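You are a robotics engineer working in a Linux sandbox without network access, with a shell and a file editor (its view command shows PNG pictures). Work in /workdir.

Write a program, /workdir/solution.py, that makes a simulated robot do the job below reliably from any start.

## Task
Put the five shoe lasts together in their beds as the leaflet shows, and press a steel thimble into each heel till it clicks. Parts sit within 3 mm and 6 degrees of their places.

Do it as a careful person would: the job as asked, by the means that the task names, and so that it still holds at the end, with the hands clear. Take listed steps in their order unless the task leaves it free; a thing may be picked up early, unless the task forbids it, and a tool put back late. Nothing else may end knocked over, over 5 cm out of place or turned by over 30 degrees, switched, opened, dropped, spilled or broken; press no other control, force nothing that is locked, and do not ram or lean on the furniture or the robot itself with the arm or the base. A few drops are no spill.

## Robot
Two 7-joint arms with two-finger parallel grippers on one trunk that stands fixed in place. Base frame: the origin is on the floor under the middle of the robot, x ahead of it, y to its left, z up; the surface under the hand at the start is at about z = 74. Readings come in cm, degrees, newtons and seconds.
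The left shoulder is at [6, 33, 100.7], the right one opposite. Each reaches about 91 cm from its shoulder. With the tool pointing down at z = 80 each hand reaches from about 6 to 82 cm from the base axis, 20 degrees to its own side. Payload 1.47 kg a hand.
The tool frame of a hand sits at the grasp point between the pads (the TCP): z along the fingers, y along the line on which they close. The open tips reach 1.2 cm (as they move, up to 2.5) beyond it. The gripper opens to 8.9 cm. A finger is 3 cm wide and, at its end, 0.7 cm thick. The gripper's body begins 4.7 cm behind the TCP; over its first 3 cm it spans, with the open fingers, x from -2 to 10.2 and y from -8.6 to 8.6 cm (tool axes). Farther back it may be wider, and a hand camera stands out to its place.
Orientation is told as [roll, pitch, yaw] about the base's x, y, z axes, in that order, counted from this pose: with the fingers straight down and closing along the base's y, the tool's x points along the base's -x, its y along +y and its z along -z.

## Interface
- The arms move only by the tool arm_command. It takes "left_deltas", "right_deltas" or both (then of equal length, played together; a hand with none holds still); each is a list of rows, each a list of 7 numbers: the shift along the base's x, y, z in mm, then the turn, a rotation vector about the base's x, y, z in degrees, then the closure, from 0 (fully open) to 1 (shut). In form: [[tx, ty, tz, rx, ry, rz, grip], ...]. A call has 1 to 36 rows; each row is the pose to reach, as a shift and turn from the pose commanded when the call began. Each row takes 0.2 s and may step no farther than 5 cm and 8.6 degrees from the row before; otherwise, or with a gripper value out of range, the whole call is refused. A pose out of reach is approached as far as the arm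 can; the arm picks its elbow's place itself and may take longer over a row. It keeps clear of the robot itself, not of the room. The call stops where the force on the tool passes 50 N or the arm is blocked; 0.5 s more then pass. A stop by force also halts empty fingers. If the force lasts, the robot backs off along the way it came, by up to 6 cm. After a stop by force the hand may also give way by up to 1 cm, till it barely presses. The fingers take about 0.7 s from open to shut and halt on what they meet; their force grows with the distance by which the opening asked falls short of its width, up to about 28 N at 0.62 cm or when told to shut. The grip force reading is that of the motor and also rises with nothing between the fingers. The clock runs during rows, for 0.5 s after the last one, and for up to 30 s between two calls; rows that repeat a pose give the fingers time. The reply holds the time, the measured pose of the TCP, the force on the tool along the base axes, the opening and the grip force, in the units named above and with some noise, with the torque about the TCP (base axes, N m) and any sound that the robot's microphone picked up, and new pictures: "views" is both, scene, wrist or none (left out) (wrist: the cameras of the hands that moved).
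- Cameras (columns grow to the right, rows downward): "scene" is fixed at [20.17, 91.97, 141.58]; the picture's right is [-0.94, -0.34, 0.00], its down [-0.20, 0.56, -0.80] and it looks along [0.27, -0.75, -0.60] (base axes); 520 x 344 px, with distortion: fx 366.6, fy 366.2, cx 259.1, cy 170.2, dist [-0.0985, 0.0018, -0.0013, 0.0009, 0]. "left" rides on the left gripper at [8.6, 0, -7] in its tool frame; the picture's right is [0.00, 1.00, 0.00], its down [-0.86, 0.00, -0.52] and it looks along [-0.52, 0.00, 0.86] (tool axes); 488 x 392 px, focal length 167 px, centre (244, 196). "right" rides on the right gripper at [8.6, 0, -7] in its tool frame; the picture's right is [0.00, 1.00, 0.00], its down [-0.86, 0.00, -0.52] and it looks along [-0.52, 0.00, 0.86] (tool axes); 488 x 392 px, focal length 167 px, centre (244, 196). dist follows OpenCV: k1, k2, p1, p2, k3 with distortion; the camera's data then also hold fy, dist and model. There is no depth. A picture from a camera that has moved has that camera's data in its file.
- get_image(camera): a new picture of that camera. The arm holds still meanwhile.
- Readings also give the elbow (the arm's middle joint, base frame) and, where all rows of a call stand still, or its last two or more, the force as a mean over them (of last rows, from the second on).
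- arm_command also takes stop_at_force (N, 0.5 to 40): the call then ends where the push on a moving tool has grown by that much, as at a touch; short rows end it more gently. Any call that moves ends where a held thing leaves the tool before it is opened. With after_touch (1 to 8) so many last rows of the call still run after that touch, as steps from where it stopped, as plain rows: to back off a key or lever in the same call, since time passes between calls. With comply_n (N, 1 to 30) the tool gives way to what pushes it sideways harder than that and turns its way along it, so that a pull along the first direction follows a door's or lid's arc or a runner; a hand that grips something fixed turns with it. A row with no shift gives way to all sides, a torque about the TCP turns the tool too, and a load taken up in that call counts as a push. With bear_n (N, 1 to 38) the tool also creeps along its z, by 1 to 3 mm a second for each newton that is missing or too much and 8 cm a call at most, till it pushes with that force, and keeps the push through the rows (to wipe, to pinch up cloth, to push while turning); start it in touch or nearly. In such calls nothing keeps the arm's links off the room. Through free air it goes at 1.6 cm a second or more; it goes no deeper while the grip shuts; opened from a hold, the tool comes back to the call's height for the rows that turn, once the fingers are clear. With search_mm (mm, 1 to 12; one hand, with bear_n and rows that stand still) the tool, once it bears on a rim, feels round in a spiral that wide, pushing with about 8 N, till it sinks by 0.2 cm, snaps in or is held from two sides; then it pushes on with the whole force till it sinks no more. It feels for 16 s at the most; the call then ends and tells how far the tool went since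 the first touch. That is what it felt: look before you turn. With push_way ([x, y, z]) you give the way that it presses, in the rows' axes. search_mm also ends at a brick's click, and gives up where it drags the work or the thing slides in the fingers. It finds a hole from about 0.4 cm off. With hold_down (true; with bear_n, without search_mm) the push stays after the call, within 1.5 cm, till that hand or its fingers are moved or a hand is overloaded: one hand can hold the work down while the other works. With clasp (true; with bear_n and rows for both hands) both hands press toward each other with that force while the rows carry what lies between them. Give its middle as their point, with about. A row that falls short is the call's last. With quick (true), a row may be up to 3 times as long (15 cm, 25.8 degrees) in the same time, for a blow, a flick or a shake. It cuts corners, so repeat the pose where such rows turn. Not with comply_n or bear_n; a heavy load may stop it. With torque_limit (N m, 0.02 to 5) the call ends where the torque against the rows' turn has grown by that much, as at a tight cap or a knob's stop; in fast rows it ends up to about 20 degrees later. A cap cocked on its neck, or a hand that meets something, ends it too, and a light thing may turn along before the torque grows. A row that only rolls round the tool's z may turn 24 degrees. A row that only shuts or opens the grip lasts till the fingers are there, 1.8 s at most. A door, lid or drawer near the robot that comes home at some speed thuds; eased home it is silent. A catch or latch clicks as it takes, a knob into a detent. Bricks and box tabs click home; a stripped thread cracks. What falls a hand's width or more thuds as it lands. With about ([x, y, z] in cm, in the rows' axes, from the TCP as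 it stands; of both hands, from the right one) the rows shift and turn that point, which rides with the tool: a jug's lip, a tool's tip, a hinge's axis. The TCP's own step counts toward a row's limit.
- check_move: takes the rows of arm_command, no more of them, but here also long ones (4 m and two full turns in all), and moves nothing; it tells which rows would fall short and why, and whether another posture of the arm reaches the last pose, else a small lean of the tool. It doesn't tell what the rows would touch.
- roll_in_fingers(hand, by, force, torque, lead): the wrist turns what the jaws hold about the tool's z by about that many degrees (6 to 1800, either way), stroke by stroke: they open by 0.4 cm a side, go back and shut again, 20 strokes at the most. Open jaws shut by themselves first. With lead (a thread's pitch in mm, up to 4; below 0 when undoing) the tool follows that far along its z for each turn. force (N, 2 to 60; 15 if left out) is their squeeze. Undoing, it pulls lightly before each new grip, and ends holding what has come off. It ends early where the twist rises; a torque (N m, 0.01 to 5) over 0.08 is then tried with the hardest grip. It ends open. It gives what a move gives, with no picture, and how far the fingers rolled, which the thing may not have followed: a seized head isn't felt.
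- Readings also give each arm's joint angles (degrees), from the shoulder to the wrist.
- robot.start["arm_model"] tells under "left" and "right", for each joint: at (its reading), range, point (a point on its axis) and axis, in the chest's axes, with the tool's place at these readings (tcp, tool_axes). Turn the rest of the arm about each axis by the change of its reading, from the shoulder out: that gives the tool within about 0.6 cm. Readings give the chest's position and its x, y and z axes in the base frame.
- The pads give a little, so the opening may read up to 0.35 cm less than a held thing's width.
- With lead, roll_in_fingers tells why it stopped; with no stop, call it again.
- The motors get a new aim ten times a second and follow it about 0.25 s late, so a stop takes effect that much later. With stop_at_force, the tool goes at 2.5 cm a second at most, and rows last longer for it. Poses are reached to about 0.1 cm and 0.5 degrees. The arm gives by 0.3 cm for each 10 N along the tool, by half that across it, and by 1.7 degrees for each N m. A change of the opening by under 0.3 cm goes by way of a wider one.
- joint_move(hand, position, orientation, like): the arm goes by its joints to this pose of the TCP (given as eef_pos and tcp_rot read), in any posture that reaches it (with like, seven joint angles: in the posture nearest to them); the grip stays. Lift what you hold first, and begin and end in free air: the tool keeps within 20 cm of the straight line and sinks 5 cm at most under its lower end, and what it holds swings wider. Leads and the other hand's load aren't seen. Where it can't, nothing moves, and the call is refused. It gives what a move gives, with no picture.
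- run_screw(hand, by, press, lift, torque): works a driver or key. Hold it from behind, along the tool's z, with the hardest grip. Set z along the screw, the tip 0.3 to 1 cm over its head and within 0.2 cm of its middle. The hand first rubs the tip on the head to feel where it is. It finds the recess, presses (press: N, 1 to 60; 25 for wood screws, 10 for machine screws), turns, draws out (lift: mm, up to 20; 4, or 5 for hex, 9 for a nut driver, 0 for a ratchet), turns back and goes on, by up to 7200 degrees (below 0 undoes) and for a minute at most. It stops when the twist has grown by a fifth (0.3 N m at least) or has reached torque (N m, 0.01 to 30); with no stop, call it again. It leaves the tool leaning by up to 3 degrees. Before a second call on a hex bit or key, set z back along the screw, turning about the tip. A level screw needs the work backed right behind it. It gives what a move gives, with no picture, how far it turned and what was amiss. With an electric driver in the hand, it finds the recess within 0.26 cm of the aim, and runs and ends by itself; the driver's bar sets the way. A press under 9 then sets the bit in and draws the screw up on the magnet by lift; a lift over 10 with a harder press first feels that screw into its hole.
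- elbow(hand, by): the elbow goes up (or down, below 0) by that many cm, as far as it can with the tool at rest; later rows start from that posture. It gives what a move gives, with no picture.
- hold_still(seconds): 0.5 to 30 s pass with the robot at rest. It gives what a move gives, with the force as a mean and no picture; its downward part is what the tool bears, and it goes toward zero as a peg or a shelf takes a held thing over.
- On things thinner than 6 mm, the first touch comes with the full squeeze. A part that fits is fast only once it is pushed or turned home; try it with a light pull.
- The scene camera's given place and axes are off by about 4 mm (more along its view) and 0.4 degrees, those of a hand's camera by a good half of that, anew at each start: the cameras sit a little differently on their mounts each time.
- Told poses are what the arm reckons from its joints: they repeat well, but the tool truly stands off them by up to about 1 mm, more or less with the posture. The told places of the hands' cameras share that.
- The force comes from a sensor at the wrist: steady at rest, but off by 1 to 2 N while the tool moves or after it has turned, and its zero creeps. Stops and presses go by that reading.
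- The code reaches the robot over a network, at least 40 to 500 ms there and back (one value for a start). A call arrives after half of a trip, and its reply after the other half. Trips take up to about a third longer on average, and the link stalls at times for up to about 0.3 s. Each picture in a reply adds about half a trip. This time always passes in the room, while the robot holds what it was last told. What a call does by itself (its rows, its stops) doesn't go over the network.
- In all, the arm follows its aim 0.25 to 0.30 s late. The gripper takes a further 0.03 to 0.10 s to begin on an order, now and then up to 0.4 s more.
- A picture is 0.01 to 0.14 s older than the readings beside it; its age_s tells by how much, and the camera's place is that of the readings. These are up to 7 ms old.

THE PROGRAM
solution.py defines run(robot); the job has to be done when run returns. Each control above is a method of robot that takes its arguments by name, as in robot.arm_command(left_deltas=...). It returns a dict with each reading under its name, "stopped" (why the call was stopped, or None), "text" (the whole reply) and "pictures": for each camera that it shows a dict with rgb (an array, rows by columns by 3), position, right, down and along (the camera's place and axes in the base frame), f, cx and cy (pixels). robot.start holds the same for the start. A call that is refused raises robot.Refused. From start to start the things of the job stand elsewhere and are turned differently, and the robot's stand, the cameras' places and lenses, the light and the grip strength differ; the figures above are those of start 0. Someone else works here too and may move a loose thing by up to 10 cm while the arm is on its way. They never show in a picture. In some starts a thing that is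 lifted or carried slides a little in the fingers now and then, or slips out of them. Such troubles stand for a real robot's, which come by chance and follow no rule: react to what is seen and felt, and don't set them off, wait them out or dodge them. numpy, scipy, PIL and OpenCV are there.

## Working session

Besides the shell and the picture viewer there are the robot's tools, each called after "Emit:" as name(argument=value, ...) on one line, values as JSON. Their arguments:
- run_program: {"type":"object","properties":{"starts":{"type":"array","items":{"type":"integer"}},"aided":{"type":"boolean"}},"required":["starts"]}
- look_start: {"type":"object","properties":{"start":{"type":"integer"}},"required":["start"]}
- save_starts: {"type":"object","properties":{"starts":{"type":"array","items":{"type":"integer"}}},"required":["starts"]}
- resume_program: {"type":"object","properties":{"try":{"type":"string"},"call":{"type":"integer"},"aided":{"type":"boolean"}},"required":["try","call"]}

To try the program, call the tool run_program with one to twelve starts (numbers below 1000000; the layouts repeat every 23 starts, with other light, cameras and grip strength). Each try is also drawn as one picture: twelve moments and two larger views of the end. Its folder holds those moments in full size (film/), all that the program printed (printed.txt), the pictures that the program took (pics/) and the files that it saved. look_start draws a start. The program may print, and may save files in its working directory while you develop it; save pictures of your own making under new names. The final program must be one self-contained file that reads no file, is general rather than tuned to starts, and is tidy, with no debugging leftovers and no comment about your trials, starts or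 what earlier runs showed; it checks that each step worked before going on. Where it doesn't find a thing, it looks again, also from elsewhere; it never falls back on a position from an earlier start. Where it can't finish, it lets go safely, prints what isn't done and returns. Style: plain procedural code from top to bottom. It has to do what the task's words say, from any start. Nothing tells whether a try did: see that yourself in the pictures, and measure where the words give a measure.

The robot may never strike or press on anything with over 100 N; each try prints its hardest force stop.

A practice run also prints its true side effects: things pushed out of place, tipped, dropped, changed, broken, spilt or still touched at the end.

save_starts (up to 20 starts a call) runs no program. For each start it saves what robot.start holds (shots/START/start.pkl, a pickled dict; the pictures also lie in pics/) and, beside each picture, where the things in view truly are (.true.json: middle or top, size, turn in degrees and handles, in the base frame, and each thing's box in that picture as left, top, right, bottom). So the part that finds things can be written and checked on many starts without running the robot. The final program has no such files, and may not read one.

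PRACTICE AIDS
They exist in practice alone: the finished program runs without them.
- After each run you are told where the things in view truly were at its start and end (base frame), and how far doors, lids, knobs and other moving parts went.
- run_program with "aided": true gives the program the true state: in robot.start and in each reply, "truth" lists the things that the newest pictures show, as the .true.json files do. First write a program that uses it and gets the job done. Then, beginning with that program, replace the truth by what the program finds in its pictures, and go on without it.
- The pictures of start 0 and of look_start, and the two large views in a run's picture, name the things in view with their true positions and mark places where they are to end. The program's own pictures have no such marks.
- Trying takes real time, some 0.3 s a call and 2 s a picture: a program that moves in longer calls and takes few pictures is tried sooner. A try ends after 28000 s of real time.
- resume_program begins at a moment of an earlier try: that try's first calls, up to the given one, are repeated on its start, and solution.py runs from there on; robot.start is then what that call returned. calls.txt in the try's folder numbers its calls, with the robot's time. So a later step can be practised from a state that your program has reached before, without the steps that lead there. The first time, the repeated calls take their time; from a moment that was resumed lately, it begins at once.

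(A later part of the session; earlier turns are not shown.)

```bash
cd /workdir && cat src/d_parts.py src/e_small.py
```

```text
# ---------------------------------------------------------------- finding the halves of the lasts

REACHES = (8, 6, 4, 3, 2, 1.5, 1.5)  # pixels within which the rounds of a fit look for edges


def contour(view, thing, pose):
    """Points of the thing (its own frame) along its outline in a picture, their pixels and outward normals."""
    edges, pixels = thing["edges"], project(view, apply(pose, thing["points"]))
    a, b = pixels[edges[:, 0]], pixels[edges[:, 1]]
    facing = np.bincount(edges[:, 2], a[:, 0] * b[:, 1] - a[:, 1] * b[:, 0]) < 0
    rim = edges[facing[edges[:, 2]] & ~facing[edges[:, 3]], :2]
    a, b = pixels[rim[:, 0]], pixels[rim[:, 1]]
    ends = np.cumsum(np.r_[0, norm(b - a)])
    stops = np.arange(0.5, ends[-1], max(2.0, ends[-1] / 250))
    i = np.searchsorted(ends, stops) - 1
    share = ((stops - ends[i]) / norm(b - a)[i])[:, None]
    points = thing["points"][rim[i, 0]] * (1 - share) + thing["points"][rim[i, 1]] * share
    pixels, normals = project(view, apply(pose, points)), unit(b - a)[i, ::-1] * (-1, 1)
    beside = ((pixels + 0.3 * normals) @ (1, 1j))[:, None]
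    outer = abs(np.angle((b @ (1, 1j) - beside) / (a @ (1, 1j) - beside)).sum(1)) < 3
    return points[outer], pixels[outer], normals[outer]


def part_view(job, thing, view):
    """The view with the masks and channels that show this part, blanked where something else may cover it."""
    def channels(image, choosiness):
        tint = chroma(image)
        colour = np.maximum(tint @ axis - choosiness * abs(tint @ (axis[::-1] * (-1, 1))), -3)
        return masked(colour, blind), image.min(2)

    labels, axis = view["labels"], hue_axis(HUES[thing["size"]])
    others = ((labels >= 0) & (labels != WOOD) & (labels != thing["size"])).astype(np.uint8)
    blind = view["hidden"] | (cv2.morphologyEx(others, cv2.MORPH_OPEN, np.ones((3, 3))) > 0)
    for mate in job["things"]:
        if mate is not thing and mate["size"] == thing["size"] and mate["pose"] is not None:
            blind = blind | silhouette(view, mate["pose"], mate["pieces"])
    bench = bench_points(job, 2, TABLE).reshape(-1, 3)
    unsure = blind | ~silhouette(view, np.eye(4), [bench]) | silhouette(view, job["leaflet"], [LEAFLET])
    if COLOURS[thing["size"]] == "orange":  # its highlights have the colour of wood
        unsure |= (labels == WOOD) & grown(labels == thing["size"], 8)
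    light = view["image"] ** 2 / 150
    return dict(view, unsure=unsure, own=(labels == thing["size"]) & ~unsure, dark=masked(-light.max(2), blind),
                coarse=channels(view["image"], 1), fine=channels(light, P_[2]))


def hole_edges(view, heel, pose, reach):
    """Points round a heel's hole, where the picture shows them, their normals and contrast."""
    points = hole_mouth(heel) + circle(THIMBLE_RADIUS, 0)
    pixels = project(view, apply(pose, points))
    normals = -outline_normals(pixels)
    found, fall = find_edges(view["dark"], pixels, normals, reach)
    return points, found, normals, fall


def outline_edges(job, view, thing, pose, reach):
    """The outline's points that are in sight, where the picture shows them, their normals and contrast."""
    points, pixels, normals = contour(view, thing, pose)
    if len(points) == 0:
        return points, pixels, normals, np.zeros(0)
    colour, brightness = view["coarse" if reach > 2 else "fine"]
    found, fall = find_edges(colour, pixels + 0.4 * normals, normals, reach, brightness)
    edges = [points, found, normals, fall]
    eye = apply(np.linalg.inv(pose), place_of(view["camera"]))
    if thing["kind"] == "heel" and not thing["plugged"] and unit(eye - hole_mouth(thing))[2] > 0.35:
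        edges = [np.concatenate(pair) for pair in zip(edges, hole_edges(view, thing, pose, reach))]
    world = apply(pose, edges[0])
    seen = np.isfinite(edges[3]) & ((world[:, 2] > PLATE_TOP) | (depth_within(job, PLATE_CORNERS, world) < 0))
    return [values[seen] for values in edges]


def fit_outline(job, thing, views, start, spread, frame=None, reaches=REACHES):
    """The pose that fits the outlines best, and the share of them that it fits.

    It may leave the start by about the spread: three shifts and three turns in the given frame."""
    frame = shift(apply(start, thing["centre"])) if frame is None else frame
    local = np.linalg.inv(frame) @ start

    def pose_at(values):
        return frame @ shift(values[:3]) @ turn(values[3:]) @ local

    def misfit(values):
        pose = pose_at(values)
        return np.concatenate([dot(project(view, apply(pose, points)) - found, normals)[fall > 8]
                               for view, (points, found, normals, fall) in zip(views, edges)])

    values = np.zeros(6)
    for reach in reaches:
        edges = [outline_edges(job, view, thing, pose_at(values), reach) for view in views]
        values = robust_step(misfit, values, spread, reach / 3)
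    return pose_at(values), (abs(misfit(values)) < 0.8).sum() / max(sum(len(e[0]) for e in edges), 40)


def overlap(view, thing, pose):
    """How well the silhouette matches the colour patch, and the shift in pixels that would centre it."""
    shape = silhouette(view, pose, thing["pieces"]) & ~view["unsure"]
    both = np.count_nonzero(shape & view["own"])
    if both == 0:
        return 0, np.zeros(2)
    drawn, seen = (cv2.moments(mask.astype(np.uint8), True) for mask in (shape, view["own"]))
    apart = [seen[key] / seen["m00"] - drawn[key] / drawn["m00"] for key in ("m10", "m01")]
    return both / (drawn["m00"] + seen["m00"] - both), np.array(apart)


def patch_at(view, spot):
    """The view cut down to the colour patch that lies at a spot of the bench."""
    corners = project(view, spot + box_corners((-6, -6, -2), (6, 6, 5)))
    left, top = np.clip(corners.min(0), 0, np.subtract(view["own"].shape[::-1], 2)).astype(int)
    right, bottom = np.maximum(corners.max(0), (left + 2, top + 2)).astype(int)
    cut = dict(view, middle=view["middle"] - (left, top),
               **{key: view[key][top:bottom, left:right] for key in ("labels", "own", "unsure")})
    _, patches = cv2.connectedComponents(cut["own"].astype(np.uint8))
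    core = silhouette(cut, shift(spot), [box_corners((-1, -1, -1), (1, 1, 1))])
    return dict(cut, own=np.isin(patches, patches[core & cut["own"]]))


def best_views(views, spot, count):
    """The views that show a spot most fully and from nearest by."""
    def worth(view):
        pixels = project(view, spot + circle(3, 0, 12))
        return np.mean(sample(view["hidden"].astype(np.float32), pixels[None]) == 0) ** 3 / norm(
            place_of(view["camera"]) - spot)

    return [view for view in sorted(views, key=worth, reverse=True)[:count] if worth(view) > 0.004]


def floor_at(job, spot):
    return PLATE_TOP if depth_within(job, PLATE_CORNERS, at_height(spot[:2], 0)) > 0 else TABLE


def resting_pose(job, thing, rest, yaw, spot):
    pose = turn(yaw * Z) @ turn_onto(np.array(rest, float), -Z)
    lift = floor_at(job, spot) - apply(pose, thing["points"])[:, 2].min()
    return shift(at_height((spot - apply(pose, thing["centre"]))[:2], lift)) @ pose


def bench_points(job, cell, z, near=None, radius=0):
    """A grid of points at the level z, over the bench or round a spot."""
    low, high = apply(job["plate"], at_height(BENCH_CORNERS, 0)) if near is None else (near - radius, near + radius)
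    return at_height(grid(np.arange(low[0], high[0], cell), np.arange(low[1], high[1], cell)), z)


def colour_spots(job, views):
    """The middles of the patches where most views agree on the part's colour, largest first."""
    points = bench_points(job, 0.4, TABLE + 2)
    votes = np.array([sample(masked(view["own"], view["unsure"]), project(view, points)) for view in views])
    count, patches, stats, _ = cv2.connectedComponentsWithStats((mean_seen(votes) > 0.6).astype(np.uint8))
    order = sorted(range(1, count), key=lambda i: -stats[i, cv2.CC_STAT_AREA])
    spots = [points[patches == i].mean(0) for i in order if stats[i, cv2.CC_STAT_AREA] > 25]
    return [spot for spot in spots if ball_clearance([solid(job["leaflet"], LEAFLET)], spot[None], 0) > 0][:4]


def poses_at(job, thing, views, spot, rests):
    """The likeliest resting poses of a part at a spot."""
    patches = [patch_at(view, spot) for view in views[:3]]
    ranked = []
    for rest, yaw in itertools.product(rests, range(0, 360, 20)):
        pose = resting_pose(job, thing, rest, yaw, spot)
        for patch in patches[1::-1]:
            middle = apply(pose, thing["centre"])
            aim = project(patch, middle) + overlap(patch, thing, pose)[1]
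            pose = resting_pose(job, thing, rest, yaw, back_project(patch, aim, middle[2]))
        ranked.append((np.mean([overlap(patch, thing, pose)[0] for patch in patches]), pose))
    return [pose for score, pose in sorted(ranked, key=lambda entry: -entry[0])[:2 + len(rests)] if score > 0.5]


def tilt_of(pose):
    return angle_between(pose[..., :3, 2], Z)


def settle_on(job, thing, views, start, level):
    """Fit from a starting pose, level on the bench or freely. Gives the fit's quality and the pose."""
    views = best_views(views, apply(start, thing["centre"]), 4)
    if not views:
        return 0, start
    pose, share = fit_outline(job, thing, views, start, (2, 2, 0.01, 0.01, 0.01, 20) if level else (1, 1, 1, 15, 15, 15))
    cover = np.mean([overlap(patch_at(view, apply(pose, thing["centre"])), thing, pose)[0] for view in views])
    return min(share, 2 * cover - 0.8), pose


def find_part(job, thing, views):
    """The pose of a part in these views, or None."""
    views = [part_view(job, thing, view) for view in views]
    fits = [(0.6, None)]
    if thing["pose"] is not None:
        level = tilt_of(thing["pose"]) < 1 and abs(place_of(thing["pose"])[2] - TABLE) < 0.3
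        fits.append(settle_on(job, thing, views, thing["pose"], level))
    for rests in (RESTS[thing["kind"]][:1], RESTS[thing["kind"]]):
        if max(quality for quality, _ in fits) > 0.8:
            break
        for spot in colour_spots(job, views):
            nearest = best_views(views, spot, 3)
            for start in poses_at(job, thing, nearest, spot, rests) if nearest else ():
                fits.append(settle_on(job, thing, views, start, len(rests) == 1))
    thing["quality"] = sorted(quality for quality, _ in fits)[::-1]
    return max(fits, key=lambda fit: fit[0])[1]


# ---------------------------------------------------------------- finding the leaflet, other things and thimbles

def fused_maps(views, points, flattest=0.6):
    """What the views agree on at a level grid: edges, the sheen of steel, and the share that shows colour or wood.

    An edge is a complex number at twice the angle of its normal."""
    cell = norm(points[1, 0] - points[0, 0])
    edges, sheen, coloured, weights = np.zeros((4,) + points.shape[:2])
    for view in views:
        pixels = project(view, points)
        parts = grown((view["labels"] >= 0) & (view["labels"] != WOOD) & (norm(chroma(view["image"])) > 30), 1)
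        level = sample(masked(np.log(view["image"] + 20), (view["hidden"] | parts)[..., None]), pixels)
        rows, columns = np.gradient(cv2.GaussianBlur(level, (0, 0), 0.08 / cell), cell, axis=(0, 1))
        slope = rows + 1j * columns
        edge = slope.mean(-1) ** 2 + 4 * (slope[..., 2] - slope[..., 0]) ** 2
        steepness = unit(place_of(view["camera"]) - points)[..., 2]
        weight = np.isfinite(edge) * np.clip((steepness - flattest) / 0.2, 0, 1)
        edge = np.nan_to_num(edge)
        edges = edges + weight * edge / (abs(edge) + 0.06)
        sheen += weight * np.nan_to_num(3 * level[..., 2] - 2 * level[..., 1])
        coloured += weight * (sample((view["labels"] >= 0).astype(np.float32), pixels) > 0.5)
        weights += weight
    return edges / np.maximum(weights, 1), sheen / np.maximum(weights, 1e-3), coloured / np.maximum(weights, 1e-3)


def correlate(values, kernel):
    """The real part of a map's correlation with a kernel."""
    return sum(cv2.filter2D(part(values).astype(np.float32), -1, part(kernel).astype(np.float32),
                            borderType=cv2.BORDER_CONSTANT)
               for part in ((np.real, np.imag) if np.iscomplexobj(values) else (np.real,)))


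def kernel_plane(half, cell):
    steps = np.arange(-round(half / cell), round(half / cell) + 1) * cell
    return steps[:, None] + 1j * steps


def mean_kernel(mask):
    return mask / mask.sum()


def find_leaflet(job, views):
    """The leaflet's pose, from the straight edge at its foot, or None."""
    cell = 0.15
    behind_plate = at_height(grid(np.arange(12, 40, cell), np.arange(-44, 44, cell)), TABLE - BED_FLOOR)
    points = apply(job["plate"], behind_plate)
    edges = fused_maps(views, points, 0.4)[0]
    best, pose = 0.25, None
    for yaw in np.arange(-12, 12.1, 0.5):
        spin = np.exp(1j * np.radians(yaw))
        plane = kernel_plane(26, cell) / spin
        line, within = abs(plane.real) < 0.2, abs(plane.imag) < LEAFLET[0, 1]
        kernel = mean_kernel(line & within) - 0.3 * mean_kernel(line & ~within)
        score = correlate(edges, (kernel - mean_kernel(within & (abs(plane.real + 1.4) < 0.8))) * spin ** 2)
        if score.max() > best:
            middle = behind_plate[np.unravel_index(score.argmax(), score.shape)]
            best, pose = score.max(), job["plate"] @ shift(middle) @ turn(yaw * Z)
    return pose


def find_clutter(job, views):
    """Obstacles round the thimble block and all else of wood or colour that is no part of a last."""
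    points = bench_points(job, 0.1, TABLE + BLOCK_HEIGHT)
    channels = []
    for view in views:
        known = silhouette(view, job["leaflet"], [LEAFLET])
        for thing in job["things"]:
            if thing["pose"] is not None:
                known |= grown(silhouette(view, thing["pose"], thing["pieces"]), 3)
        channels.append(masked(view["labels"] >= 0, known))
    filled = mean_seen(top_down(views, channels, points)) > 0.75
    filled &= (depth_within(job, PLATE_CORNERS, points) < -0.5) & (depth_within(job, BENCH_CORNERS, points) > 1)
    filled = cv2.morphologyEx(filled.astype(np.uint8), cv2.MORPH_CLOSE, np.ones((5, 5)))
    clutter = []
    for outline in cv2.findContours(filled, cv2.RETR_EXTERNAL, cv2.CHAIN_APPROX_NONE)[0]:
        (x, y), size, yaw = cv2.minAreaRect(points[outline[:, 0, 1], outline[:, 0, 0], :2].astype(np.float32))
        if min(size) > 1.8:
            margin, height = (0, BLOCK_HEIGHT) if max(size) > 15 else (0.6, 3.2)
            half = np.divide(size, 2) + margin
            clutter.append(solid(shift((x, y, TABLE)) @ turn(yaw * Z), box_corners((*-half, 0), (*half, height))))
    return clutter


def thimble_scores(views, floor_points):
    """Yields how much each grid point looks like a standing thimble, and like one lying along each heading."""
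    plane = kernel_plane(3, norm(floor_points[1, 0] - floor_points[0, 0]))
    ring = mean_kernel((abs(plane) > 0.25) & (abs(plane) < FLANGE_RADIUS + 0.1)) * np.exp(2j * np.angle(plane))
    edges, _, coloured = fused_maps(views, floor_points + THIMBLE_LENGTH * Z)
    yield None, 2.2 * correlate(edges, ring) - correlate(coloured, mean_kernel(abs(plane) < 0.7)) - 0.5
    edges, sheen, coloured = fused_maps(views, floor_points + (THIMBLE_RADIUS + 0.2) * Z)
    for heading in range(0, 180, 10):
        spin = np.exp(1j * np.radians(heading))
        along, aside = (plane / spin).real, (plane / spin).imag
        zones = ((0, 1.2, 0, 0.35), (0, 1, 0.8, 0.2), (0, 1, -0.8, 0.2), (1.8, 0.3, 0, 0.35), (-1.8, 0.3, 0, 0.35))
        zones = [mean_kernel((abs(along - x) < length) & (abs(aside - y) < width)) for x, length, y, width in zones]
        middle, left, right, front, back = (correlate(sheen, zone) for zone in zones)
        ridge = np.minimum(middle - np.maximum(left, right), 2 * (middle - (front + back) / 2))
        grain = correlate(edges, -mean_kernel((abs(along) < 1.2) & (abs(aside) < 0.7)) * spin ** 2)
        yield heading, 2 * np.sqrt(np.clip(ridge, 0, 0.4)) * grain - 2 * correlate(coloured, zones[0])


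def thimble_guesses(job, views, near=None, radius=0):
    """Scores and rough poses of what look like loose thimbles, best first."""
    model, guesses = new_thing("thimble"), []
    solids = obstacles(job, None, [thing for thing in job["things"] if thing["kind"] == "thimble"])
    for floor in (TABLE, PLATE_TOP - 0.2):
        points = bench_points(job, 0.125, floor, near, radius)
        on_plate = depth_within(job, PLATE_CORNERS, points) > -0.5
        usable = (on_plate == (floor > TABLE)) & (depth_within(job, BENCH_CORNERS, points) > 0)
        if not usable.any():
            continue
        left, top, width, height = cv2.boundingRect(grown(usable, 20).astype(np.uint8))
        points, usable = (values[top:top + height, left:left + width] for values in (points, usable))
        headings, scores = zip(*thimble_scores(views, points))
        best = np.max(scores, 0) * usable
        for row, column in np.argwhere((best > 0.2) & (best == cv2.dilate(best, np.ones((15, 15))))):
            heading = headings[np.argmax([score[row, column] for score in scores])]
            pose = resting_pose(job, model, RESTS["thimble"][heading is not None], heading or 0, points[row, column])
            if ball_clearance(solids, apply(pose, model["centre"])[None], 0) > 0.2:
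                guesses.append((best[row, column], pose))
    return sorted(guesses, key=lambda guess: -guess[0])


def thimble_marks(view, thing, pose):
    """Points and normals of a thimble's outline, and of the rims of the end that faces the camera."""
    points, _, normals = contour(view, thing, pose)
    eye = apply(np.linalg.inv(pose), place_of(view["camera"]))
    rims = [circle(THIMBLE_RADIUS, 0, 16)] if unit(eye)[2] < -0.4 else []
    if unit(eye - THIMBLE_LENGTH * Z)[2] > 0.4:
        rims = [circle(FLANGE_RADIUS, THIMBLE_LENGTH), circle(BORE_RADIUS, THIMBLE_LENGTH, 16)]
    return np.concatenate([points] + rims), np.concatenate(
        [normals] + [outline_normals(project(view, apply(pose, rim))) for rim in rims])


def fit_thimble(thing, views, start, freedoms, frame=None):
    """The pose near the start with the clearest edges on the thimble's marks, and their clarity from 0 to 1.

    Each freedom is the largest change (shifts and turns in the given frame) to try along one direction."""
    frame = shift(apply(start, thing["centre"])) if frame is None else frame
    slopes = []
    for view in views:
        level = cv2.GaussianBlur(np.log(view["image"] + 20), (0, 0), 0.6)
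        level = np.dstack([level.mean(2), 2 * (level[..., 2] - level[..., 1])])
        slopes.append(masked(np.dstack(np.gradient(level, axis=(1, 0))), view["hidden"][..., None]))
    values, pose, clarity = np.zeros(6), start, 0
    for scale, count in ((1, 15), (0.2, 7), (0.06, 7)):
        tries = grid(*[np.linspace(-scale, scale, count)] * len(freedoms)).reshape(-1, len(freedoms))
        tries = values + tries @ np.array(freedoms, float)
        poses = frame @ shift(tries[:, :3]) @ turn(tries[:, 3:]) @ np.linalg.inv(frame) @ start
        scores = []
        for view, slope in zip(views, slopes):
            points, normals = thimble_marks(view, thing, pose)
            seen = sample(slope, project(view, apply_each(poses, points)))
            square = norm(seen[..., :2] * normals[:, :1] + seen[..., 2:] * normals[:, 1:]) ** 2
            whole = dot(seen, seen)
            scores.append((1.5 * square - 0.5 * whole) / (whole + 0.04 * np.sqrt(whole) + 1e-9))
        scores = mean_seen(np.concatenate(scores, 1), 1)
        values, pose, clarity = tries[scores.argmax()], poses[scores.argmax()], scores.max()
    return pose, clarity


def refine_thimble(job, thing, views, rough):
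    """A resting thimble's pose, with its flange at the end where it fits better, and the fit's clarity."""
    spot = apply(rough, thing["centre"])
    heading = angle_about(X, rough[:3, 2] * (1, 1, 0), Z)
    if abs(tilt_of(rough) - 90) < 45:
        starts, freedoms = ((1, heading), (1, heading + 180)), np.diag([0.6, 0.6, 0, 0, 0, 20])[[0, 1, 5]]
    else:
        starts, freedoms = ((0, 0), (2, 0)), np.diag([0.5, 0.5, 0, 0, 0, 0])[:2]
    fits = [fit_thimble(thing, views, resting_pose(job, thing, RESTS["thimble"][rest], yaw, spot), freedoms)
            for rest, yaw in starts]
    thing["quality"] = [fit[1] for fit in fits]
    return max(fits, key=lambda fit: fit[1])
```

```bash
cd /workdir && cat src/f_plan.py src/g_survey.py
```

```text
# ---------------------------------------------------------------- planning grips

STAGING_COST = 35  # of setting a thing down on the way and gripping it anew
RELEASE = 1.0  # how much the fingers open to let go
PITCHES = (0, -10, 10, -20, 20, -30, 30, -38, 38, -45, 45, -52, 52)
SKEWS = (0, -12, 12, -24, 24)
ROLLS = (0, -12, 12, -24, 24, -32, 32)


def grip_poses(point, closing, pitch, width, under):
    """Tool poses, leaning about their closing lines, whose pads cover the point and reach so far below it."""
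    down = unit(across(-Z, closing))
    level = np.cross(closing, down)
    poses = shift(0 * closing)
    poses[:, :3, :3] = np.stack([level, closing, down], -1)
    slope, lower = np.tan(np.radians(np.maximum(abs(pitch), 0.01))), np.where(pitch > 0, -1, 1)
    covered = np.minimum(under / slope, 3 * np.hypot(1, slope) - under * slope)
    corner = point + under * down + lower * level * (covered - under * slope) / 2
    corner -= down * np.maximum((width / 2 + 0.7) * abs(closing[:, 2:]) - 0.1 * width, 0) / -down[:, 2:]
    return shift(corner) @ poses @ turn(pitch * Y) @ shift(-1.5 * lower * X - tip_reach(width) * Z)


def grip_options(thing):
    """Costs, widths, whether the pads meet the thing squarely, and tool poses of the ways to grip it."""
    options = []
    for point, line, width, under, cost in GRIPS[thing["kind"]]:
        stretch = np.ones(3) if thing["kind"] == "thimble" else 1 + np.r_[BED_GROWTH, 0] * (thing["size"] - 2)
        point, width = apply(thing["pose"], point * stretch), width * norm(line * stretch)
        line = thing["pose"][:3, :3] @ line
        is_round = thing["kind"] == "thimble" and abs(thing["pose"][2, 2]) > 0.9
        choices = grid((1, -1), range(0, 180, 15) if is_round else SKEWS, ROLLS[:1] if is_round else ROLLS, PITCHES)
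        sign, skew, roll, pitch = choices.reshape(-1, 4).T[..., None]
        closing = sign * apply_each(turn(skew * Z) @ turn(roll * unit(np.cross(line, Z))), line[None])[:, 0]
        usable = abs(closing[:, 2]) < 0.6
        amiss = (abs(skew) * (not is_round) + 2 * abs(roll))[usable, 0]
        if usable.any():
            options.append((cost + amiss, width + 0 * amiss, amiss == 0,
                            grip_poses(point, closing[usable], pitch[usable], width, under)))
    return [np.concatenate(column) for column in zip(*options)]


def posture_cost(solids, hand, paths):
    """The cost of each row of tool poses: it grows with their lean and near the end of the reach."""
    joints, spare, elbow, wrist = solve_arm(hand, paths)
    spare = spare.min(-1)
    usable = (spare > 0) & (np.ptp(joints[..., 6], axis=-1) < 60) & (arm_clearance(solids, elbow, wrist).min(-1) > 0.5)
    cost = (angle_between(paths[..., 0, :3, 2], -Z) / 12) ** 2 + 5 * np.maximum(2 - spare, 0)
    return np.where(usable, cost + np.maximum(abs(joints[..., 6]).max(-1) - 140, 0) / 2, np.inf)


def crowding_cost(solids, path, gap):
    """Grows as the hand comes near things. It may come near bench and plate, but not touch them."""
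    if hand_clearance(solids[:2], path, gap).min() < 0.05:
        return np.inf
    room = hand_clearance(solids[2:], path, gap).min()
    return 6 / (min(room, 1.3) + 0.2) - 4 if room > 0.03 else np.inf


def way_in(poses, distances):
    """Tool poses backed off along the fingers."""
    return poses[..., None, :, :] @ shift(np.outer(distances, -Z))


def way_up(poses, distances):
    return shift(np.outer(distances, Z)) @ poses[..., None, :, :]


def plan_put(solids, hand, grip, width, goals):
    """The cost of the best of the goal poses for a thing that is held so, and that pose."""
    paths = way_up(goals @ np.linalg.inv(grip), (0, 1, 2.5, 4.5, 6.5))
    costs = posture_cost(solids, hand, paths[:, ::4])
    least, best = np.inf, None
    for i in np.argsort(costs):
        if costs[i] < least:
            cost = costs[i] + crowding_cost(solids, paths[i], min(width + RELEASE, OPEN))
            if cost < least:
                least, best = cost, goals[i]
    return least, best


def plan_pick(job, thing, goals, limit=np.inf):
    """The cheapest way to grip a thing, counting what it costs to bring it to one of the goals; or None."""
    costs, widths, square, poses = grip_options(thing)
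    for failed in thing["failed"]:
        costs += 25 * (abs(poses - thing["pose"] @ failed)[:, :3, :3].max((1, 2)) < 0.4)
    paths = way_in(poses, (0, 1, 2, 3.5, 5, 7))
    ends = np.concatenate([paths[:, ::5], way_up(poses, [3])], 1)
    solids = {hand: obstacles(job, hand, [thing]) for hand in HANDS}
    costs = np.array([costs + STAGING_COST * ~square + posture_cost(solids[hand], hand, ends) for hand in HANDS])
    own = [solid(thing["pose"], piece) for piece in thing["pieces"]]
    best = None
    for side, i in zip(*np.unravel_index(np.argsort(costs, None), costs.shape)):
        if costs[side, i] >= limit:
            break
        hand = HANDS[side]
        cost, opening = min((costs[side, i] + crowding_cost(solids[hand] + own, paths[i], opening), opening)
                            for opening in np.minimum(widths[i] + np.array([1.2, 2, 3.2]), OPEN))
        onward = np.inf
        if cost < limit and square[i]:
            onward, _ = plan_put(solids[hand], hand, np.linalg.inv(poses[i]) @ thing["pose"], widths[i], goals)
            cost += min(onward, STAGING_COST)
        if cost < limit:
            limit = cost
            best = {"cost": cost, "hand": hand, "pose": poses[i], "opening": opening, "width": widths[i],
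                    "square": square[i], "direct": onward < STAGING_COST}
    return best



# ---------------------------------------------------------------- surveying the bench

def new_job(robot):
    things = [new_thing(kind, size) for kind in ("forepart", "heel", "thimble") for size in range(len(COLOURS))]
    job = {"robot": robot, "readings": {}, "things": things, "plate": None, "leaflet": None, "clutter": [],
           "closure": dict.fromkeys(HANDS, 0.0)}
    for name, count in (("arm_offset", 3), ("tool_offset", 3), ("mount_error", 6)):
        job[name] = {hand: np.zeros(count) for hand in HANDS}
    note(job, robot.start)
    return job


def look_from(job, hand, poses):
    """Take a picture from each of the tool poses that the hand can get to."""
    views = []
    solids = obstacles(job, hand)
    for pose in poses:
        here = tool_pose(job, hand)
        if solve_arm(hand, pose)[1] < 0 or clearance(solids, hand, pose[None], finger_gap(job, hand))[0] < 1:
            continue
        line = shift(np.linspace(place_of(here) - place_of(pose), 0, 12)) @ pose
        joints, spare, _, _ = solve_arm(hand, line)
        straight = (views and norm(turn_between(here, pose)) < 3 and spare.min() > 0 and np.ptp(joints[:, 6]) < 90
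                    and clearance(solids, hand, line, finger_gap(job, hand)).min() > 1)
        if straight or go(job, hand, pose):
            move_to(job, hand, pose, speed=15)
            views.append(look(job, hand))
    return views


def sweep_poses(job, hand):
    """Tool poses from which the camera covers this hand's half of the bench."""
    stations = [(-14, y) for y in (-3, 9, 21, 33)] + [(8, y) for y in (35, 22, 9, -4)]
    poses = []
    for x, y in stations:
        pose = job["plate"] @ upright_tool((x, SIDE[hand] * (y + 8.6), 16), SIDE[hand] * 90)
        nearer = shift(np.outer(np.arange(20), -X)) @ pose
        poses.append(nearer[np.argmax(solve_arm(hand, nearer)[1] > 1)])
    return poses


def calibration_poses(job, hand):
    """Tool poses that show the plate with the camera turned and tilted in different ways."""
    stations = (((-4, 3, 12), 0, 0), ((-7, -1, 10), -90, -20), ((-6, 5, 10), 180, 10))
    return [job["plate"] @ upright_tool((x, SIDE[hand] * y, z), SIDE[hand] * yaw) @ turn(tilt * Y)
            for (x, y, z), yaw, tilt in stations]


def survey(job):
    """Find the plate, calibrate on it and find everything on the bench. Tells whether the plate was found."""
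    views = [make_view(job, hand, job["robot"].start["pictures"][hand]) for hand in HANDS]
    job["plate"] = find_plate(views)
    if job["plate"] is None:
        return False
    job["leaflet"] = job["plate"] @ shift((15, 0, TABLE - BED_FLOOR))
    views = []
    for hand in HANDS[::-1]:
        views += look_from(job, hand, sweep_poses(job, hand)) + look_from(job, hand, calibration_poses(job, hand))
    if not calibrate(job, views):
        return False
    leaflet = find_leaflet(job, views)
    if leaflet is not None:
        job["leaflet"] = leaflet
    for thing in job["things"]:
        if thing["kind"] != "thimble":
            thing["pose"] = find_part(job, thing, views)
    job["clutter"] = find_clutter(job, views)
    find_thimbles(job, views)
    return True


def thimbles(job):
    return [thing for thing in job["things"] if thing["kind"] == "thimble"]


def find_thimbles(job, views, near=None, radius=0):
    """Give the thimbles that are not accounted for the poses of those that the views show."""
    for score, rough in thimble_guesses(job, views, near, radius):
        lost = [thing for thing in thimbles(job) if thing["pose"] is None]
        if not lost:
            return
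        spot = apply(rough, lost[0]["centre"])
        if score > 0.45 and all(thing["pose"] is None or norm(centre_of(thing) - spot) > 2 for thing in thimbles(job)):
            pose, clarity = refine_thimble(job, lost[0], best_views(views, spot, 4), rough)
            if score * clarity > 0.26:
                lost[0]["pose"] = pose


def look_round(job, spot):
    """Three pictures of a spot from different sides."""
    yaw, lean = grid(range(0, 360, 30), (0, 15, 30)).reshape(-1, 2).T[..., None]
    options = []
    for hand, height in itertools.product(HANDS, (12, 17)):
        outward = unit((spot - SHOULDER[hand]) * (1, 1, 0))
        poses = shift(spot) @ turn(lean * np.cross(outward, Z)) @ turn(yaw * Z) @ POINT_DOWN
        rows = poses[:, None] @ shift([(-5, -7, -height), (-1, 0, 1 - height), (-5, 7, -height)])
        solids = obstacles(job, hand)
        costs = posture_cost(solids, hand, rows) + height + norm(place_of(tool_pose(job, hand)) - spot) / 10
        costs[hand_clearance(solids, rows, OPEN).min(1) < 1.5] = np.inf
        options.append((costs.min(), hand, rows[costs.argmin()]))
    _, hand, poses = min(options, key=lambda option: option[0])
    return look_from(job, hand, poses)


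# ---------------------------------------------------------------- keeping track of things

def loose_things(job):
    return [thing for thing in job["things"] if not thing["seated"]]


def lose(thing):
    if thing["pose"] is not None:
        thing["last_seen"] = centre_of(thing)
    thing["pose"], thing["seated"] = None, False


def presence(job, thing, view):
    """How clearly the picture shows a thing where it is known to lie: 1 or near it, 0, or NaN if out of sight."""
    shape = silhouette(view, thing["pose"], thing["pieces"])
    if thing["kind"] != "thimble":
        view = part_view(job, thing, view)
        sure = shape & ~view["unsure"]
        return view["own"][sure].mean() if sure.sum() > max(300, shape.sum() / 2) else np.nan
    covered = view["hidden"] | np.pad(np.zeros(np.subtract(shape.shape, 8), bool), 4, constant_values=True)
    for part in job["things"]:
        if part["kind"] != "thimble" and part["pose"] is not None:
            covered |= silhouette(view, part["pose"], part["pieces"])
    if not shape.any() or covered[shape].any() or norm(centre_of(thing) - place_of(view["camera"])) > 30:
        return np.nan
    return min(fit_thimble(thing, [view], thing["pose"], np.diag([0.3, 0.3, 0, 0, 0, 0])[:2])[1] / 0.35, 1)


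def moved_things(job, views, spot):
    """The loose things round a spot that the pictures do not show where they were known to lie."""
    near = [thing for thing in loose_things(job) if thing["pose"] is not None and norm(centre_of(thing) - spot) < 22]
    shares = [np.array([presence(job, thing, view) for view in views]) for thing in near]
    return [thing for thing, share in zip(near, shares) if np.isfinite(share).any() and mean_seen(share) < 0.7]


def check_place(job, thing, view):
    """Bring a thing's pose up to date from one picture. Tells whether it lies where it was known to lie."""
    if thing["kind"] == "thimble":
        freedoms = np.diag([0.6, 0.6, 0, 0, 0, 12])[[0, 1] if abs(thing["pose"][2, 2]) > 0.9 else [0, 1, 5]]
        pose, quality = fit_thimble(thing, [view], thing["pose"], freedoms)
        there = quality > 0.33
    else:
        quality, pose = settle_on(job, thing, [part_view(job, thing, view)], thing["pose"], True)
        there = quality > 0.55
    say("check", thing["name"], quality, place_of(pose) - place_of(thing["pose"]))
    if there:
        thing["pose"] = pose
    return there


def find_lost(job, views, near=None, radius=0):
    for thing in job["things"]:
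        if thing["pose"] is None and thing["kind"] != "thimble":
            thing["pose"] = find_part(job, thing, views)
    if any(thing["pose"] is None for thing in thimbles(job)):
        find_thimbles(job, views, near, radius)


def look_again(job, spot):
    """Bring the poses of the things round a spot up to date."""
    spot = at_height(spot[:2], TABLE + 2)
    views = look_round(job, spot)
    for thing in moved_things(job, views, spot):
        lose(thing)
    find_lost(job, views, spot, 20)


def search(job, thing):
    """Look for a thing where it was last seen, then all over the bench, then from other sides."""
    if thing["pose"] is None and thing["last_seen"] is not None:
        look_again(job, thing["last_seen"])
    if thing["pose"] is None:
        find_lost(job, [view for hand in HANDS for view in look_from(job, hand, sweep_poses(job, hand))])
    spots = bench_points(job, 18, TABLE).reshape(-1, 3)
    for spot in sorted(spots, key=lambda spot: 0 if thing["last_seen"] is None else norm(spot - thing["last_seen"])):
        if thing["pose"] is None:
            look_again(job, spot)
    return thing["pose"] is not None
```

```bash
cd /workdir && cat src/h_work.py src/dev.py body.py mk.sh rep.py
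```

```text
# ---------------------------------------------------------------- picking up and holding

HOVER = 7.0  # how far back from a grip, or above a goal, the hand stops to look


def pick_up(job, thing, plan):
    """Grip and lift a thing. Gives the hold (hand, thing, and its pose in the tool frame), or None."""
    hand, spot = plan["hand"], centre_of(thing)
    say("plan", thing["name"], {k: v for k, v in plan.items() if k != "pose"}, plan["pose"][:3, 2], plan["pose"][:3, 0])
    grasp, hover = np.linalg.inv(thing["pose"]) @ plan["pose"], plan["pose"] @ shift(-HOVER * Z)
    set_gap(job, hand, plan["opening"])
    if not go(job, hand, hover):
        thing["failed"].append(plan["pose"])
        say("NO ROUTE")
        return None
    view = look(job, hand)
    if not check_place(job, thing, view):
        lose(thing)
        return None
    report(job, thing, "hover")
    if not thing["doubted"] and moved_things(job, [view], spot):
        say("NEIGHBOUR", [t["name"] for t in moved_things(job, [view], spot)])
        thing["doubted"] = True
        look_again(job, spot)
        return None
    thing["doubted"] = False
    if norm(centre_of(thing) - spot) > 0.5:
        return None
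    blocked = move_to(job, hand, thing["pose"] @ grasp, stop_at_force=5)["stopped"]
    if not blocked and not presence(job, thing, look_between_fingers(job, hand)) < 0.6:
        set_gap(job, hand, 0)
        gap = finger_gap(job, hand)
        hold = {"hand": hand, "thing": thing, "grip": np.linalg.inv(tool_pose(job, hand)) @ thing["pose"]}
        if abs(gap - plan["width"]) < 0.15 * plan["width"] + 0.3:
            move_by(job, hand, 1.5 * Z, speed=4)
            say("gap", gap, finger_gap(job, hand))
            if finger_gap(job, hand) > gap - 0.5 and see_hold(job, hold):
                return hold
            if finger_gap(job, hand) > EMPTY:
                move_by(job, hand, -1.5 * Z, speed=0.6, stop_at_force=4)
        set_gap(job, hand, max(plan["opening"], gap + RELEASE))
    say("PICK FAILED", blocked)
    thing["failed"].append(plan["pose"])
    lose(thing)
    move_to(job, hand, hover, speed=6)
    return None


def look_between_fingers(job, hand):
    """A picture for what lies between the fingers, which they cannot hide."""
    view = look(job, hand)
    return dict(view, hidden=view["palm"], whole=view)


def grip_point(hold):
    return apply(hold["grip"], THIMBLE_LENGTH * Z) if hold["thing"]["kind"] == "thimble" else 1.5 * Z


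def line_of_sight(hold):
    return unit(grip_point(hold) - place_of(CAMERA_MOUNT))


def see_hold(job, hold):
    """Measure how the thing sits in the fingers. Gives the picture, or None if it is not seen there."""
    hand, thing = hold["hand"], hold["thing"]
    if finger_gap(job, hand) < EMPTY:
        return None
    view = look_between_fingers(job, hand)
    start, frame = view["tool"] @ hold["grip"], view["tool"] @ shift(grip_point(hold))
    if thing["kind"] == "thimble":
        slide = np.r_[np.cross(Y, line_of_sight(hold)), 0, 0, 0]
        fits = [fit_thimble(thing, [view], start, freedoms, frame)
                for freedoms in ([0.2 * slide], [slide], [slide, (0, 0, 0, 0, 40, 0)])]
        (pose, quality), _ = max(zip(fits, (0, 0.06, 0.2)), key=lambda entry: entry[0][1] - entry[1])
        good = quality > 0.18
    else:
        views = [part_view(job, thing, view)]
        pose, quality = fit_outline(job, thing, views, start, (0.3, 0.05, 0.3, 1.5, 4, 2), frame)
        if quality < 0.7:
            wide = fit_outline(job, thing, views, start, (1, 0.3, 1, 8, 15, 12), frame, (16, 12) + REACHES)
            pose, quality = max((pose, quality), wide, key=lambda fit: fit[1])
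        good = quality > 0.45
    grip = np.linalg.inv(view["tool"]) @ pose
    say("hold", quality, apply(grip, thing["centre"]) - apply(hold["grip"], thing["centre"]), turn_between(hold["grip"], grip), finger_gap(job, hand))
    thing["pose"] = pose if good else start
    hold["grip"] = np.linalg.inv(view["tool"]) @ thing["pose"]
    report(job, thing, "held")
    return view["whole"] if good else None


def follow_hand(job, hold):
    hold["thing"]["pose"] = tool_pose(job, hold["hand"]) @ hold["grip"]
    return finger_gap(job, hold["hand"]) > EMPTY


def carry(job, hold, pose):
    """Bring the held thing to a pose in free air. Gives the picture of it there, or None."""
    thing = hold["thing"]
    load = apply(hold["grip"], thing["points"][::3])
    arrived = go(job, hold["hand"], pose @ np.linalg.inv(hold["grip"]), load, [thing])
    return see_hold(job, hold) if follow_hand(job, hold) and arrived else None


def move_held(job, hold, pose, **options):
    move_to(job, hold["hand"], pose @ np.linalg.inv(hold["grip"]), **options)
    return follow_hand(job, hold)


def feel_along(job, hold, aim, path):
    """Lead the held thing slowly through (x, y, z, speed) in the aim's frame till it meets something."""
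    rows, start = [np.zeros((1, 3))], place_of(hold["thing"]["pose"])
    for *point, speed in path:
        way = apply(aim, point) - start
        rows.append(np.linspace(rows[-1][-1], way, int(norm(way - rows[-1][-1]) / (0.2 * speed)) + 2)[1:])
    rows = np.concatenate(rows[1:])
    rows = rows[np.linspace(0, len(rows) - 1, min(len(rows), 36)).round().astype(int)]
    send(job, hold["hand"], np.c_[rows, 0 * rows], stop_at_force=3.5)
    return follow_hand(job, hold)


def let_go(job, hold, rise):
    hand = hold["hand"]
    set_gap(job, hand, finger_gap(job, hand) + RELEASE)
    move_by(job, hand, rise * Z, speed=8)


# ---------------------------------------------------------------- putting things together

def ring_of_nudges(*radii):
    return [np.zeros(3)] * 2 + [nudge for i, radius in enumerate(radii) for nudge in circle(radius, 0, 6 * i + 6)]


# For each kind: the way into its place as (x, y, z, speed), the height under which it is in, and
# the shifts to try where it snags. The heel comes down behind the forepart and closes up to it.
WAYS_IN = {
    "forepart": (((0, 0, 1.2, 0), (0, 0, -0.25, 0.6)), 0.22, ring_of_nudges(0.25)),
    "heel": (((-0.25, 0, 6, 0), (-0.25, 0, 5.1, 0.7), (-0.05, 0, 4.5, 0.5), (0, 0, 0.7, 1.4), (0, 0, -0.25, 0.7)),
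             0.25, ring_of_nudges(0.2)),
    "thimble": (((0, 0, 0.6, 0), (0, 0, -0.4, 0.45), (0, 0, -1.1, 0.6)), -0.6, ring_of_nudges(0.14, 0.28))}


def plate_shift(job, view):
    """By how much the plate stands off its known place as the arm reckons it in this posture."""
    def misfit(values):
        return dot(project(view, apply(job["plate"], points) + values) - found, normals)

    values = np.zeros(3)
    for reach in (3, 2, 1.5):
        points, found, normals = bed_edges(view, view["camera"], shift(values) @ job["plate"], reach)
        values = robust_step(misfit, values, (0.04, 0.04, 0.02), reach / 4)
    say("plate", values, len(points))
    return values


def lead_in(job, hold, aim):
    """Lead the held thing into its place, trying again beside it where it snags. Tells whether it is in."""
    thing, hand = hold["thing"], hold["hand"]
    (entry, *path), depth, nudges = WAYS_IN[thing["kind"]]
    for nudge in nudges:
        above = aim @ shift(entry[:3] + nudge)
        for _ in range(4):
            if norm(place_of(thing["pose"]) - place_of(above)) < 0.06:
                break
            if not (move_held(job, hold, above, stop_at_force=5) and see_hold(job, hold)):
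                return False
        if not feel_along(job, hold, aim @ shift(nudge), path):
            return False
        height = (place_of(thing["pose"]) - place_of(aim))[2]
        say("lead", nudge, place_of(np.linalg.inv(aim) @ thing["pose"]), job["readings"][hand + "_contact_force"])
        if not see_hold(job, hold):
            return False
        height = (place_of(thing["pose"]) - place_of(aim))[2]
        if height < depth:
            return True
        if thing["kind"] == "thimble" and nudge is nudges[0]:
            sight = line_of_sight(hold)
            hold["grip"] = shift(-height * sight / (tool_pose(job, hand)[2, :3] @ sight)) @ hold["grip"]
        move_by(job, hand, max(entry[2] - height, 0.5) * Z, speed=4)
        follow_hand(job, hold)
    return False


def seat_part(job, hold, goal):
    """Put a forepart into its bed, or slide a heel down its forepart's dovetail. Tells whether it let go."""
    thing = hold["thing"]
    view = carry(job, hold, shift(HOVER * Z) @ goal)
    if view is None:
        return False
    offset = shift(plate_shift(job, view))
    aim = offset @ goal
    if thing["kind"] == "heel":
        forepart = part(job, "forepart", thing["size"])
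        if presence(job, forepart, view) < 0.6:
            lose(forepart)
            return False
        aim, q = fit_outline(job, forepart, [part_view(job, forepart, view)], offset @ forepart["pose"],
                             (0.04, 0.04, 0.01, 0.01, 0.01, 0.5), reaches=REACHES[3:])
        say("forepart", q, place_of(aim) - place_of(goal))
    if not lead_in(job, hold, aim):
        return False
    let_go(job, hold, HOVER)
    view = look(job, hold["hand"])
    check_seat(job, thing, [dict(view, camera=shift(-plate_shift(job, view)) @ view["camera"])])
    report(job, thing, "put")
    return True


def check_seat(job, thing, views):
    """Measure whether a part sits in its place."""
    goal = bed_pose(job, thing["size"])
    views = [part_view(job, thing, view) for view in views]
    pose, quality = fit_outline(job, thing, views, goal, (0.3, 0.3, 0.1, 1, 1, 3))
    off = apply(pose, thing["centre"]) - apply(goal, thing["centre"])
    say("seat", thing["name"], quality, off, turn_between(goal, pose))
    if quality > 0.5 and norm(off) < 0.3 and norm(turn_between(goal, pose)) < 5:
        thing["pose"] = fit_outline(job, thing, views, goal, (0.3, 0.3, 0.01, 0.01, 0.01, 3))[0]
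        thing["seated"] = True
    else:
        lose(thing)


def hole_pose(heel):
    """The pose of a thimble whose foot stands in the mouth of this heel's hole."""
    return heel["pose"] @ shift(hole_mouth(heel))


def hole_shift(job, heel, view):
    """By how much the picture shows a heel's hole off its known place, or None if it does not show it."""
    def misfit(values):
        return dot(project(view, apply(heel["pose"], points) + values) - found, normals)[fall > 8]

    view, values = part_view(job, heel, view), np.zeros(3)
    for reach in REACHES[2:]:
        points, found, normals, fall = hole_edges(view, heel, shift(values) @ heel["pose"], reach)
        values = robust_step(misfit, values, (0.2, 0.2, 0.005), reach / 3)
    say("hole", values, (abs(misfit(values)) < 0.6).sum())
    return values if (abs(misfit(values)) < 0.6).sum() >= 10 else None


def seat_thimble(job, hold, heel, goal):
    """Put a thimble into a heel's hole and press it home. Tells whether it let go."""
    thing = hold["thing"]
    aside = (goal @ np.linalg.inv(hold["grip"]))[:3, :3] @ np.cross(line_of_sight(hold), Y)
    sight = (goal @ np.linalg.inv(hold["grip"]))[:3, :3] @ line_of_sight(hold)
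    view = carry(job, hold, shift(3.5 * Z + 2 * unit(across(aside, Z)) * (sight[2] < -0.8)) @ goal)
    if view is None:
        return False
    covered = view["hidden"] | grown(silhouette(view, thing["pose"], thing["pieces"]), 1)
    offset = hole_shift(job, heel, dict(view, hidden=covered))
    if not lead_in(job, hold, goal if offset is None else shift(offset) @ goal):
        return False
    mouth = at_height(place_of(thing["pose"])[:2], place_of(goal)[2])
    let_go(job, hold, 2.5)
    thing["pose"] = goal @ shift((FLANGE_THICKNESS - THIMBLE_LENGTH) * Z)
    thing["seated"] = heel["plugged"] = True
    press_home(job, hold["hand"], mouth)
    return True


def press_home(job, hand, mouth):
    set_gap(job, hand, 0)
    pose = tool_pose(job, hand)
    pose = turn_onto(pose[:3, 2], -Z) @ pose
    pose[:3, 3] = mouth + (tip_reach(0) + 1.2) * Z
    say("spare", solve_arm(hand, pose)[1])
    move_to(job, hand, pose)
    for force in (6, 10, 14, 18, 24, 30):
        reply = send(job, hand, np.zeros((8, 6)), bear_n=force)
        say("press", force, place_of(tool_pose(job, hand)) - mouth - tip_reach(0) * Z, reply[hand + "_contact_force"], reply.get("heard"))
        if reply.get("heard"):
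            break
    move_by(job, hand, 4 * Z, speed=6)


# ---------------------------------------------------------------- setting things down on the way

def free_spots(job, hand, thing):
    """Spots of the bench with room for the thing and the fingers round it, roomiest first."""
    points = bench_points(job, 2, TABLE + 2).reshape(-1, 3)
    points = points[depth_within(job, BENCH_CORNERS, points) > 5]
    radius = 3 if thing["kind"] == "thimble" else 6
    room = ball_clearance(obstacles(job, None, [thing])[1:], points[:, None], radius)
    reach = [norm(across(points - SHOULDER[arm], Z)) for arm in (hand, OTHER[hand])]
    costs = -4 * room + abs(reach[0] - 48) / 3 + np.maximum(reach[1] - 65, 0) / 4
    spots = []
    for i in np.argsort(costs):
        if room[i] > 0 and len(spots) < 6 and all(norm(points[i] - spot) > 6 for spot in spots):
            spots.append(points[i])
    return spots


def resting_poses(job, thing, rest, spot, step=30):
    return np.array([resting_pose(job, thing, rest, yaw, spot) for yaw in range(0, 360, step)])


def plan_staging(job, hold, goals):
    """Where to set the held thing down so that it can be gripped anew for one of the goals; or None."""
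    hand, thing = hold["hand"], hold["thing"]
    solids, held = obstacles(job, hand, [thing]), thing["pose"]
    least, best = np.inf, None
    for rest in (-Z, -held[2, :3]):
        for spot in free_spots(job, hand, thing):
            poses = resting_poses(job, thing, rest, spot)
            for half in (poses[:6], poses[6:]):
                cost, thing["pose"] = plan_put(solids, hand, hold["grip"], finger_gap(job, hand), half)
                if least > 25 and cost < least:
                    plan = plan_pick(job, thing, goals, least - cost)
                    if plan:
                        least, best = cost + plan["cost"], thing["pose"]
        if best is not None:
            break
    thing["pose"] = held
    say("staging", least, best)
    return best


def set_down(job, hold, goals):
    """Set the held thing on the bench, to be found and gripped anew."""
    thing, hand = hold["thing"], hold["hand"]
    if finger_gap(job, hand) > EMPTY:
        pose = plan_staging(job, hold, goals)
        if pose is not None:
            carry(job, hold, shift(2.5 * Z) @ pose)
            move_held(job, hold, shift(Z) @ pose, stop_at_force=5)
        if finger_gap(job, hand) > EMPTY:
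            drop = apply(thing["pose"], thing["points"])[:, 2].min() - TABLE
            feel_along(job, hold, shift(place_of(thing["pose"])), [(0, 0, -drop - 0.4, 0.5)])
            let_go(job, hold, HOVER)
            if pose is not None:
                thing["pose"] = pose
                if check_place(job, thing, look(job, hand)):
                    report(job, thing, "staged")
                    return
    say("LOST", thing["name"], place_of(tool_pose(job, hand)))
    lose(thing)


# ---------------------------------------------------------------- the job

LEAFLET_ORDER = ("orange", "green", "yellow", "red", "blue")
TRIES = 12


def part(job, kind, size):
    return next(thing for thing in job["things"] if (thing["kind"], thing["size"]) == (kind, size))


def advance(job, thing):
    """Bring a thing one move nearer to its place: into it, or to where it can be gripped better."""
    if thing["kind"] == "thimble":
        heel = next(heel for heel in job["things"] if heel["kind"] == "heel" and not heel["plugged"])
        goals = hole_pose(heel) @ turn(np.outer(range(0, 360, 15), Z))
    else:
        goals = bed_pose(job, thing["size"])[None]
    plan = plan_pick(job, thing, goals)
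    hold = plan and pick_up(job, thing, plan)
    if not hold:
        return
    hand = hold["hand"]
    _, goal = plan_put(obstacles(job, hand, [thing]), hand, hold["grip"], finger_gap(job, hand), goals)
    if goal is not None and plan["square"]:
        if seat_thimble(job, hold, heel, goal) if thing["kind"] == "thimble" else seat_part(job, hold, goal):
            return
    set_down(job, hold, goals)


def next_thing(job):
    """The first thing in the leaflet's order that is not in its place yet. Thimbles go from left to right."""
    parts = [part(job, kind, COLOURS.index(colour)) for kind in ("forepart", "heel") for colour in LEAFLET_ORDER]
    steel = sorted(thimbles(job), key=lambda thing: np.inf if thing["pose"] is None else -centre_of(thing)[1])
    return next((thing for thing in parts + steel if not thing["seated"]), None)


def work(job):
    thing = next_thing(job)
    while thing is not None and thing["tries"] < TRIES and search(job, thing):
        thing["tries"] += 1
        advance(job, thing)
        thing = next_thing(job)



# ---- development only
import pickle, time
SHOTS=[];TIMES={}
class Spy:
    def __init__(s,r): s.r=r; s.start=r.start; s.Refused=r.Refused; s.truth=r.start.get('truth'); s.n=0
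    def __getattr__(s,name):
        def f(**k):
            t=time.time(); s.n+=1
            try: r=getattr(s.r,name)(**k)
            except s.Refused as e: print('REFUSED',name,e); raise
            finally: TIMES.setdefault(name,[]).append(time.time()-t)
            if r.get('stopped'): print('  [%d] stop:'%s.n,r['stopped'][:90])
            for key in r:
                if 'heard' in key and r[key]: print('  [%d]'%s.n,key,r[key])
            if r.get('truth') and r.get('pictures'): s.truth=r['truth']
            return r
        return f
_make_view=make_view
def make_view(job,hand,picture):
    v=_make_view(job,hand,picture)
    SHOTS.append(dict(hand=hand,picture=picture,gap=v['gap'],truth=job['robot'].truth,tag=job.get('tag'),call=job['robot'].n)); v['n']=len(SHOTS)-1
    return v
def dump(job=None):
    pickle.dump(SHOTS,open('shots.pkl','wb'))
    if job: pickle.dump({k:v for k,v in job.items() if k in('arm_offset','mount_error','plate')},open('job.pkl','wb'))
    print({k:(len(v),round(sum(v))) for k,v in TIMES.items()})
np.set_printoptions(precision=2,suppress=True,linewidth=200)
def say(*a): print(*[round(float(x),2) if isinstance(x,float) else {k:(round(float(v),2) if isinstance(v,float) else str(v)) for k,v in x.items()} if isinstance(x,dict) else x for x in a])
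def report(job,th,tag):
    if th['pose'] is None: print('   shot',len(SHOTS)-1,tag,th['name'],'lost');return
    pts=th['points'];c=apply(th['pose'],(pts.min(0)+pts.max(0))/2)
    T=[t for t in job['robot'].truth or [] if t['name'].replace(' last','').replace('steel ','')==th['name']]
    SHOTS[-1].update(tag=tag,name=th['name'],pose=th['pose'])
    if T:
        t=min(T,key=lambda t:norm(c-t['centre']))
        print('   [%d] shot %d'%(job['robot'].n,len(SHOTS)-1),tag,th['name'],'est-true',c-t['centre'],'yaw %.1f/%.0f'%(angle_about(X,th['pose'][:3,0]*(1,1,0),Z),(t['yaw']+270)%360-180),'tilt %.1f/%s'%(tilt_of(th['pose']),t['tilt']),t['centre'])
    else: print('   [%d] shot %d'%(job['robot'].n,len(SHOTS)-1),tag,th['name'],c,'tilt %.1f'%tilt_of(th['pose']))
def run(robot):
    job=new_job(Spy(robot));job['tag']='sweep'
    try:
        print(survey(job))
        work(job)
        for hand in HANDS: park(job,hand)
        print('RESULT',''.join('01'[t['seated']] for t in job['things']),[t['tries'] for t in job['things']])
    finally: dump(job); print(' '*1500)
cat src/[a-z]_*.py > lib.py; cat lib.py src/dev.py body.py > solution.py
def rep(f,a,b):
    p=f if f.startswith('/') else '/workdir/src/'+f
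    s=open(p).read();assert s.count(a)==1,(s.count(a),a);open(p,'w').write(s.replace(a,b))
```

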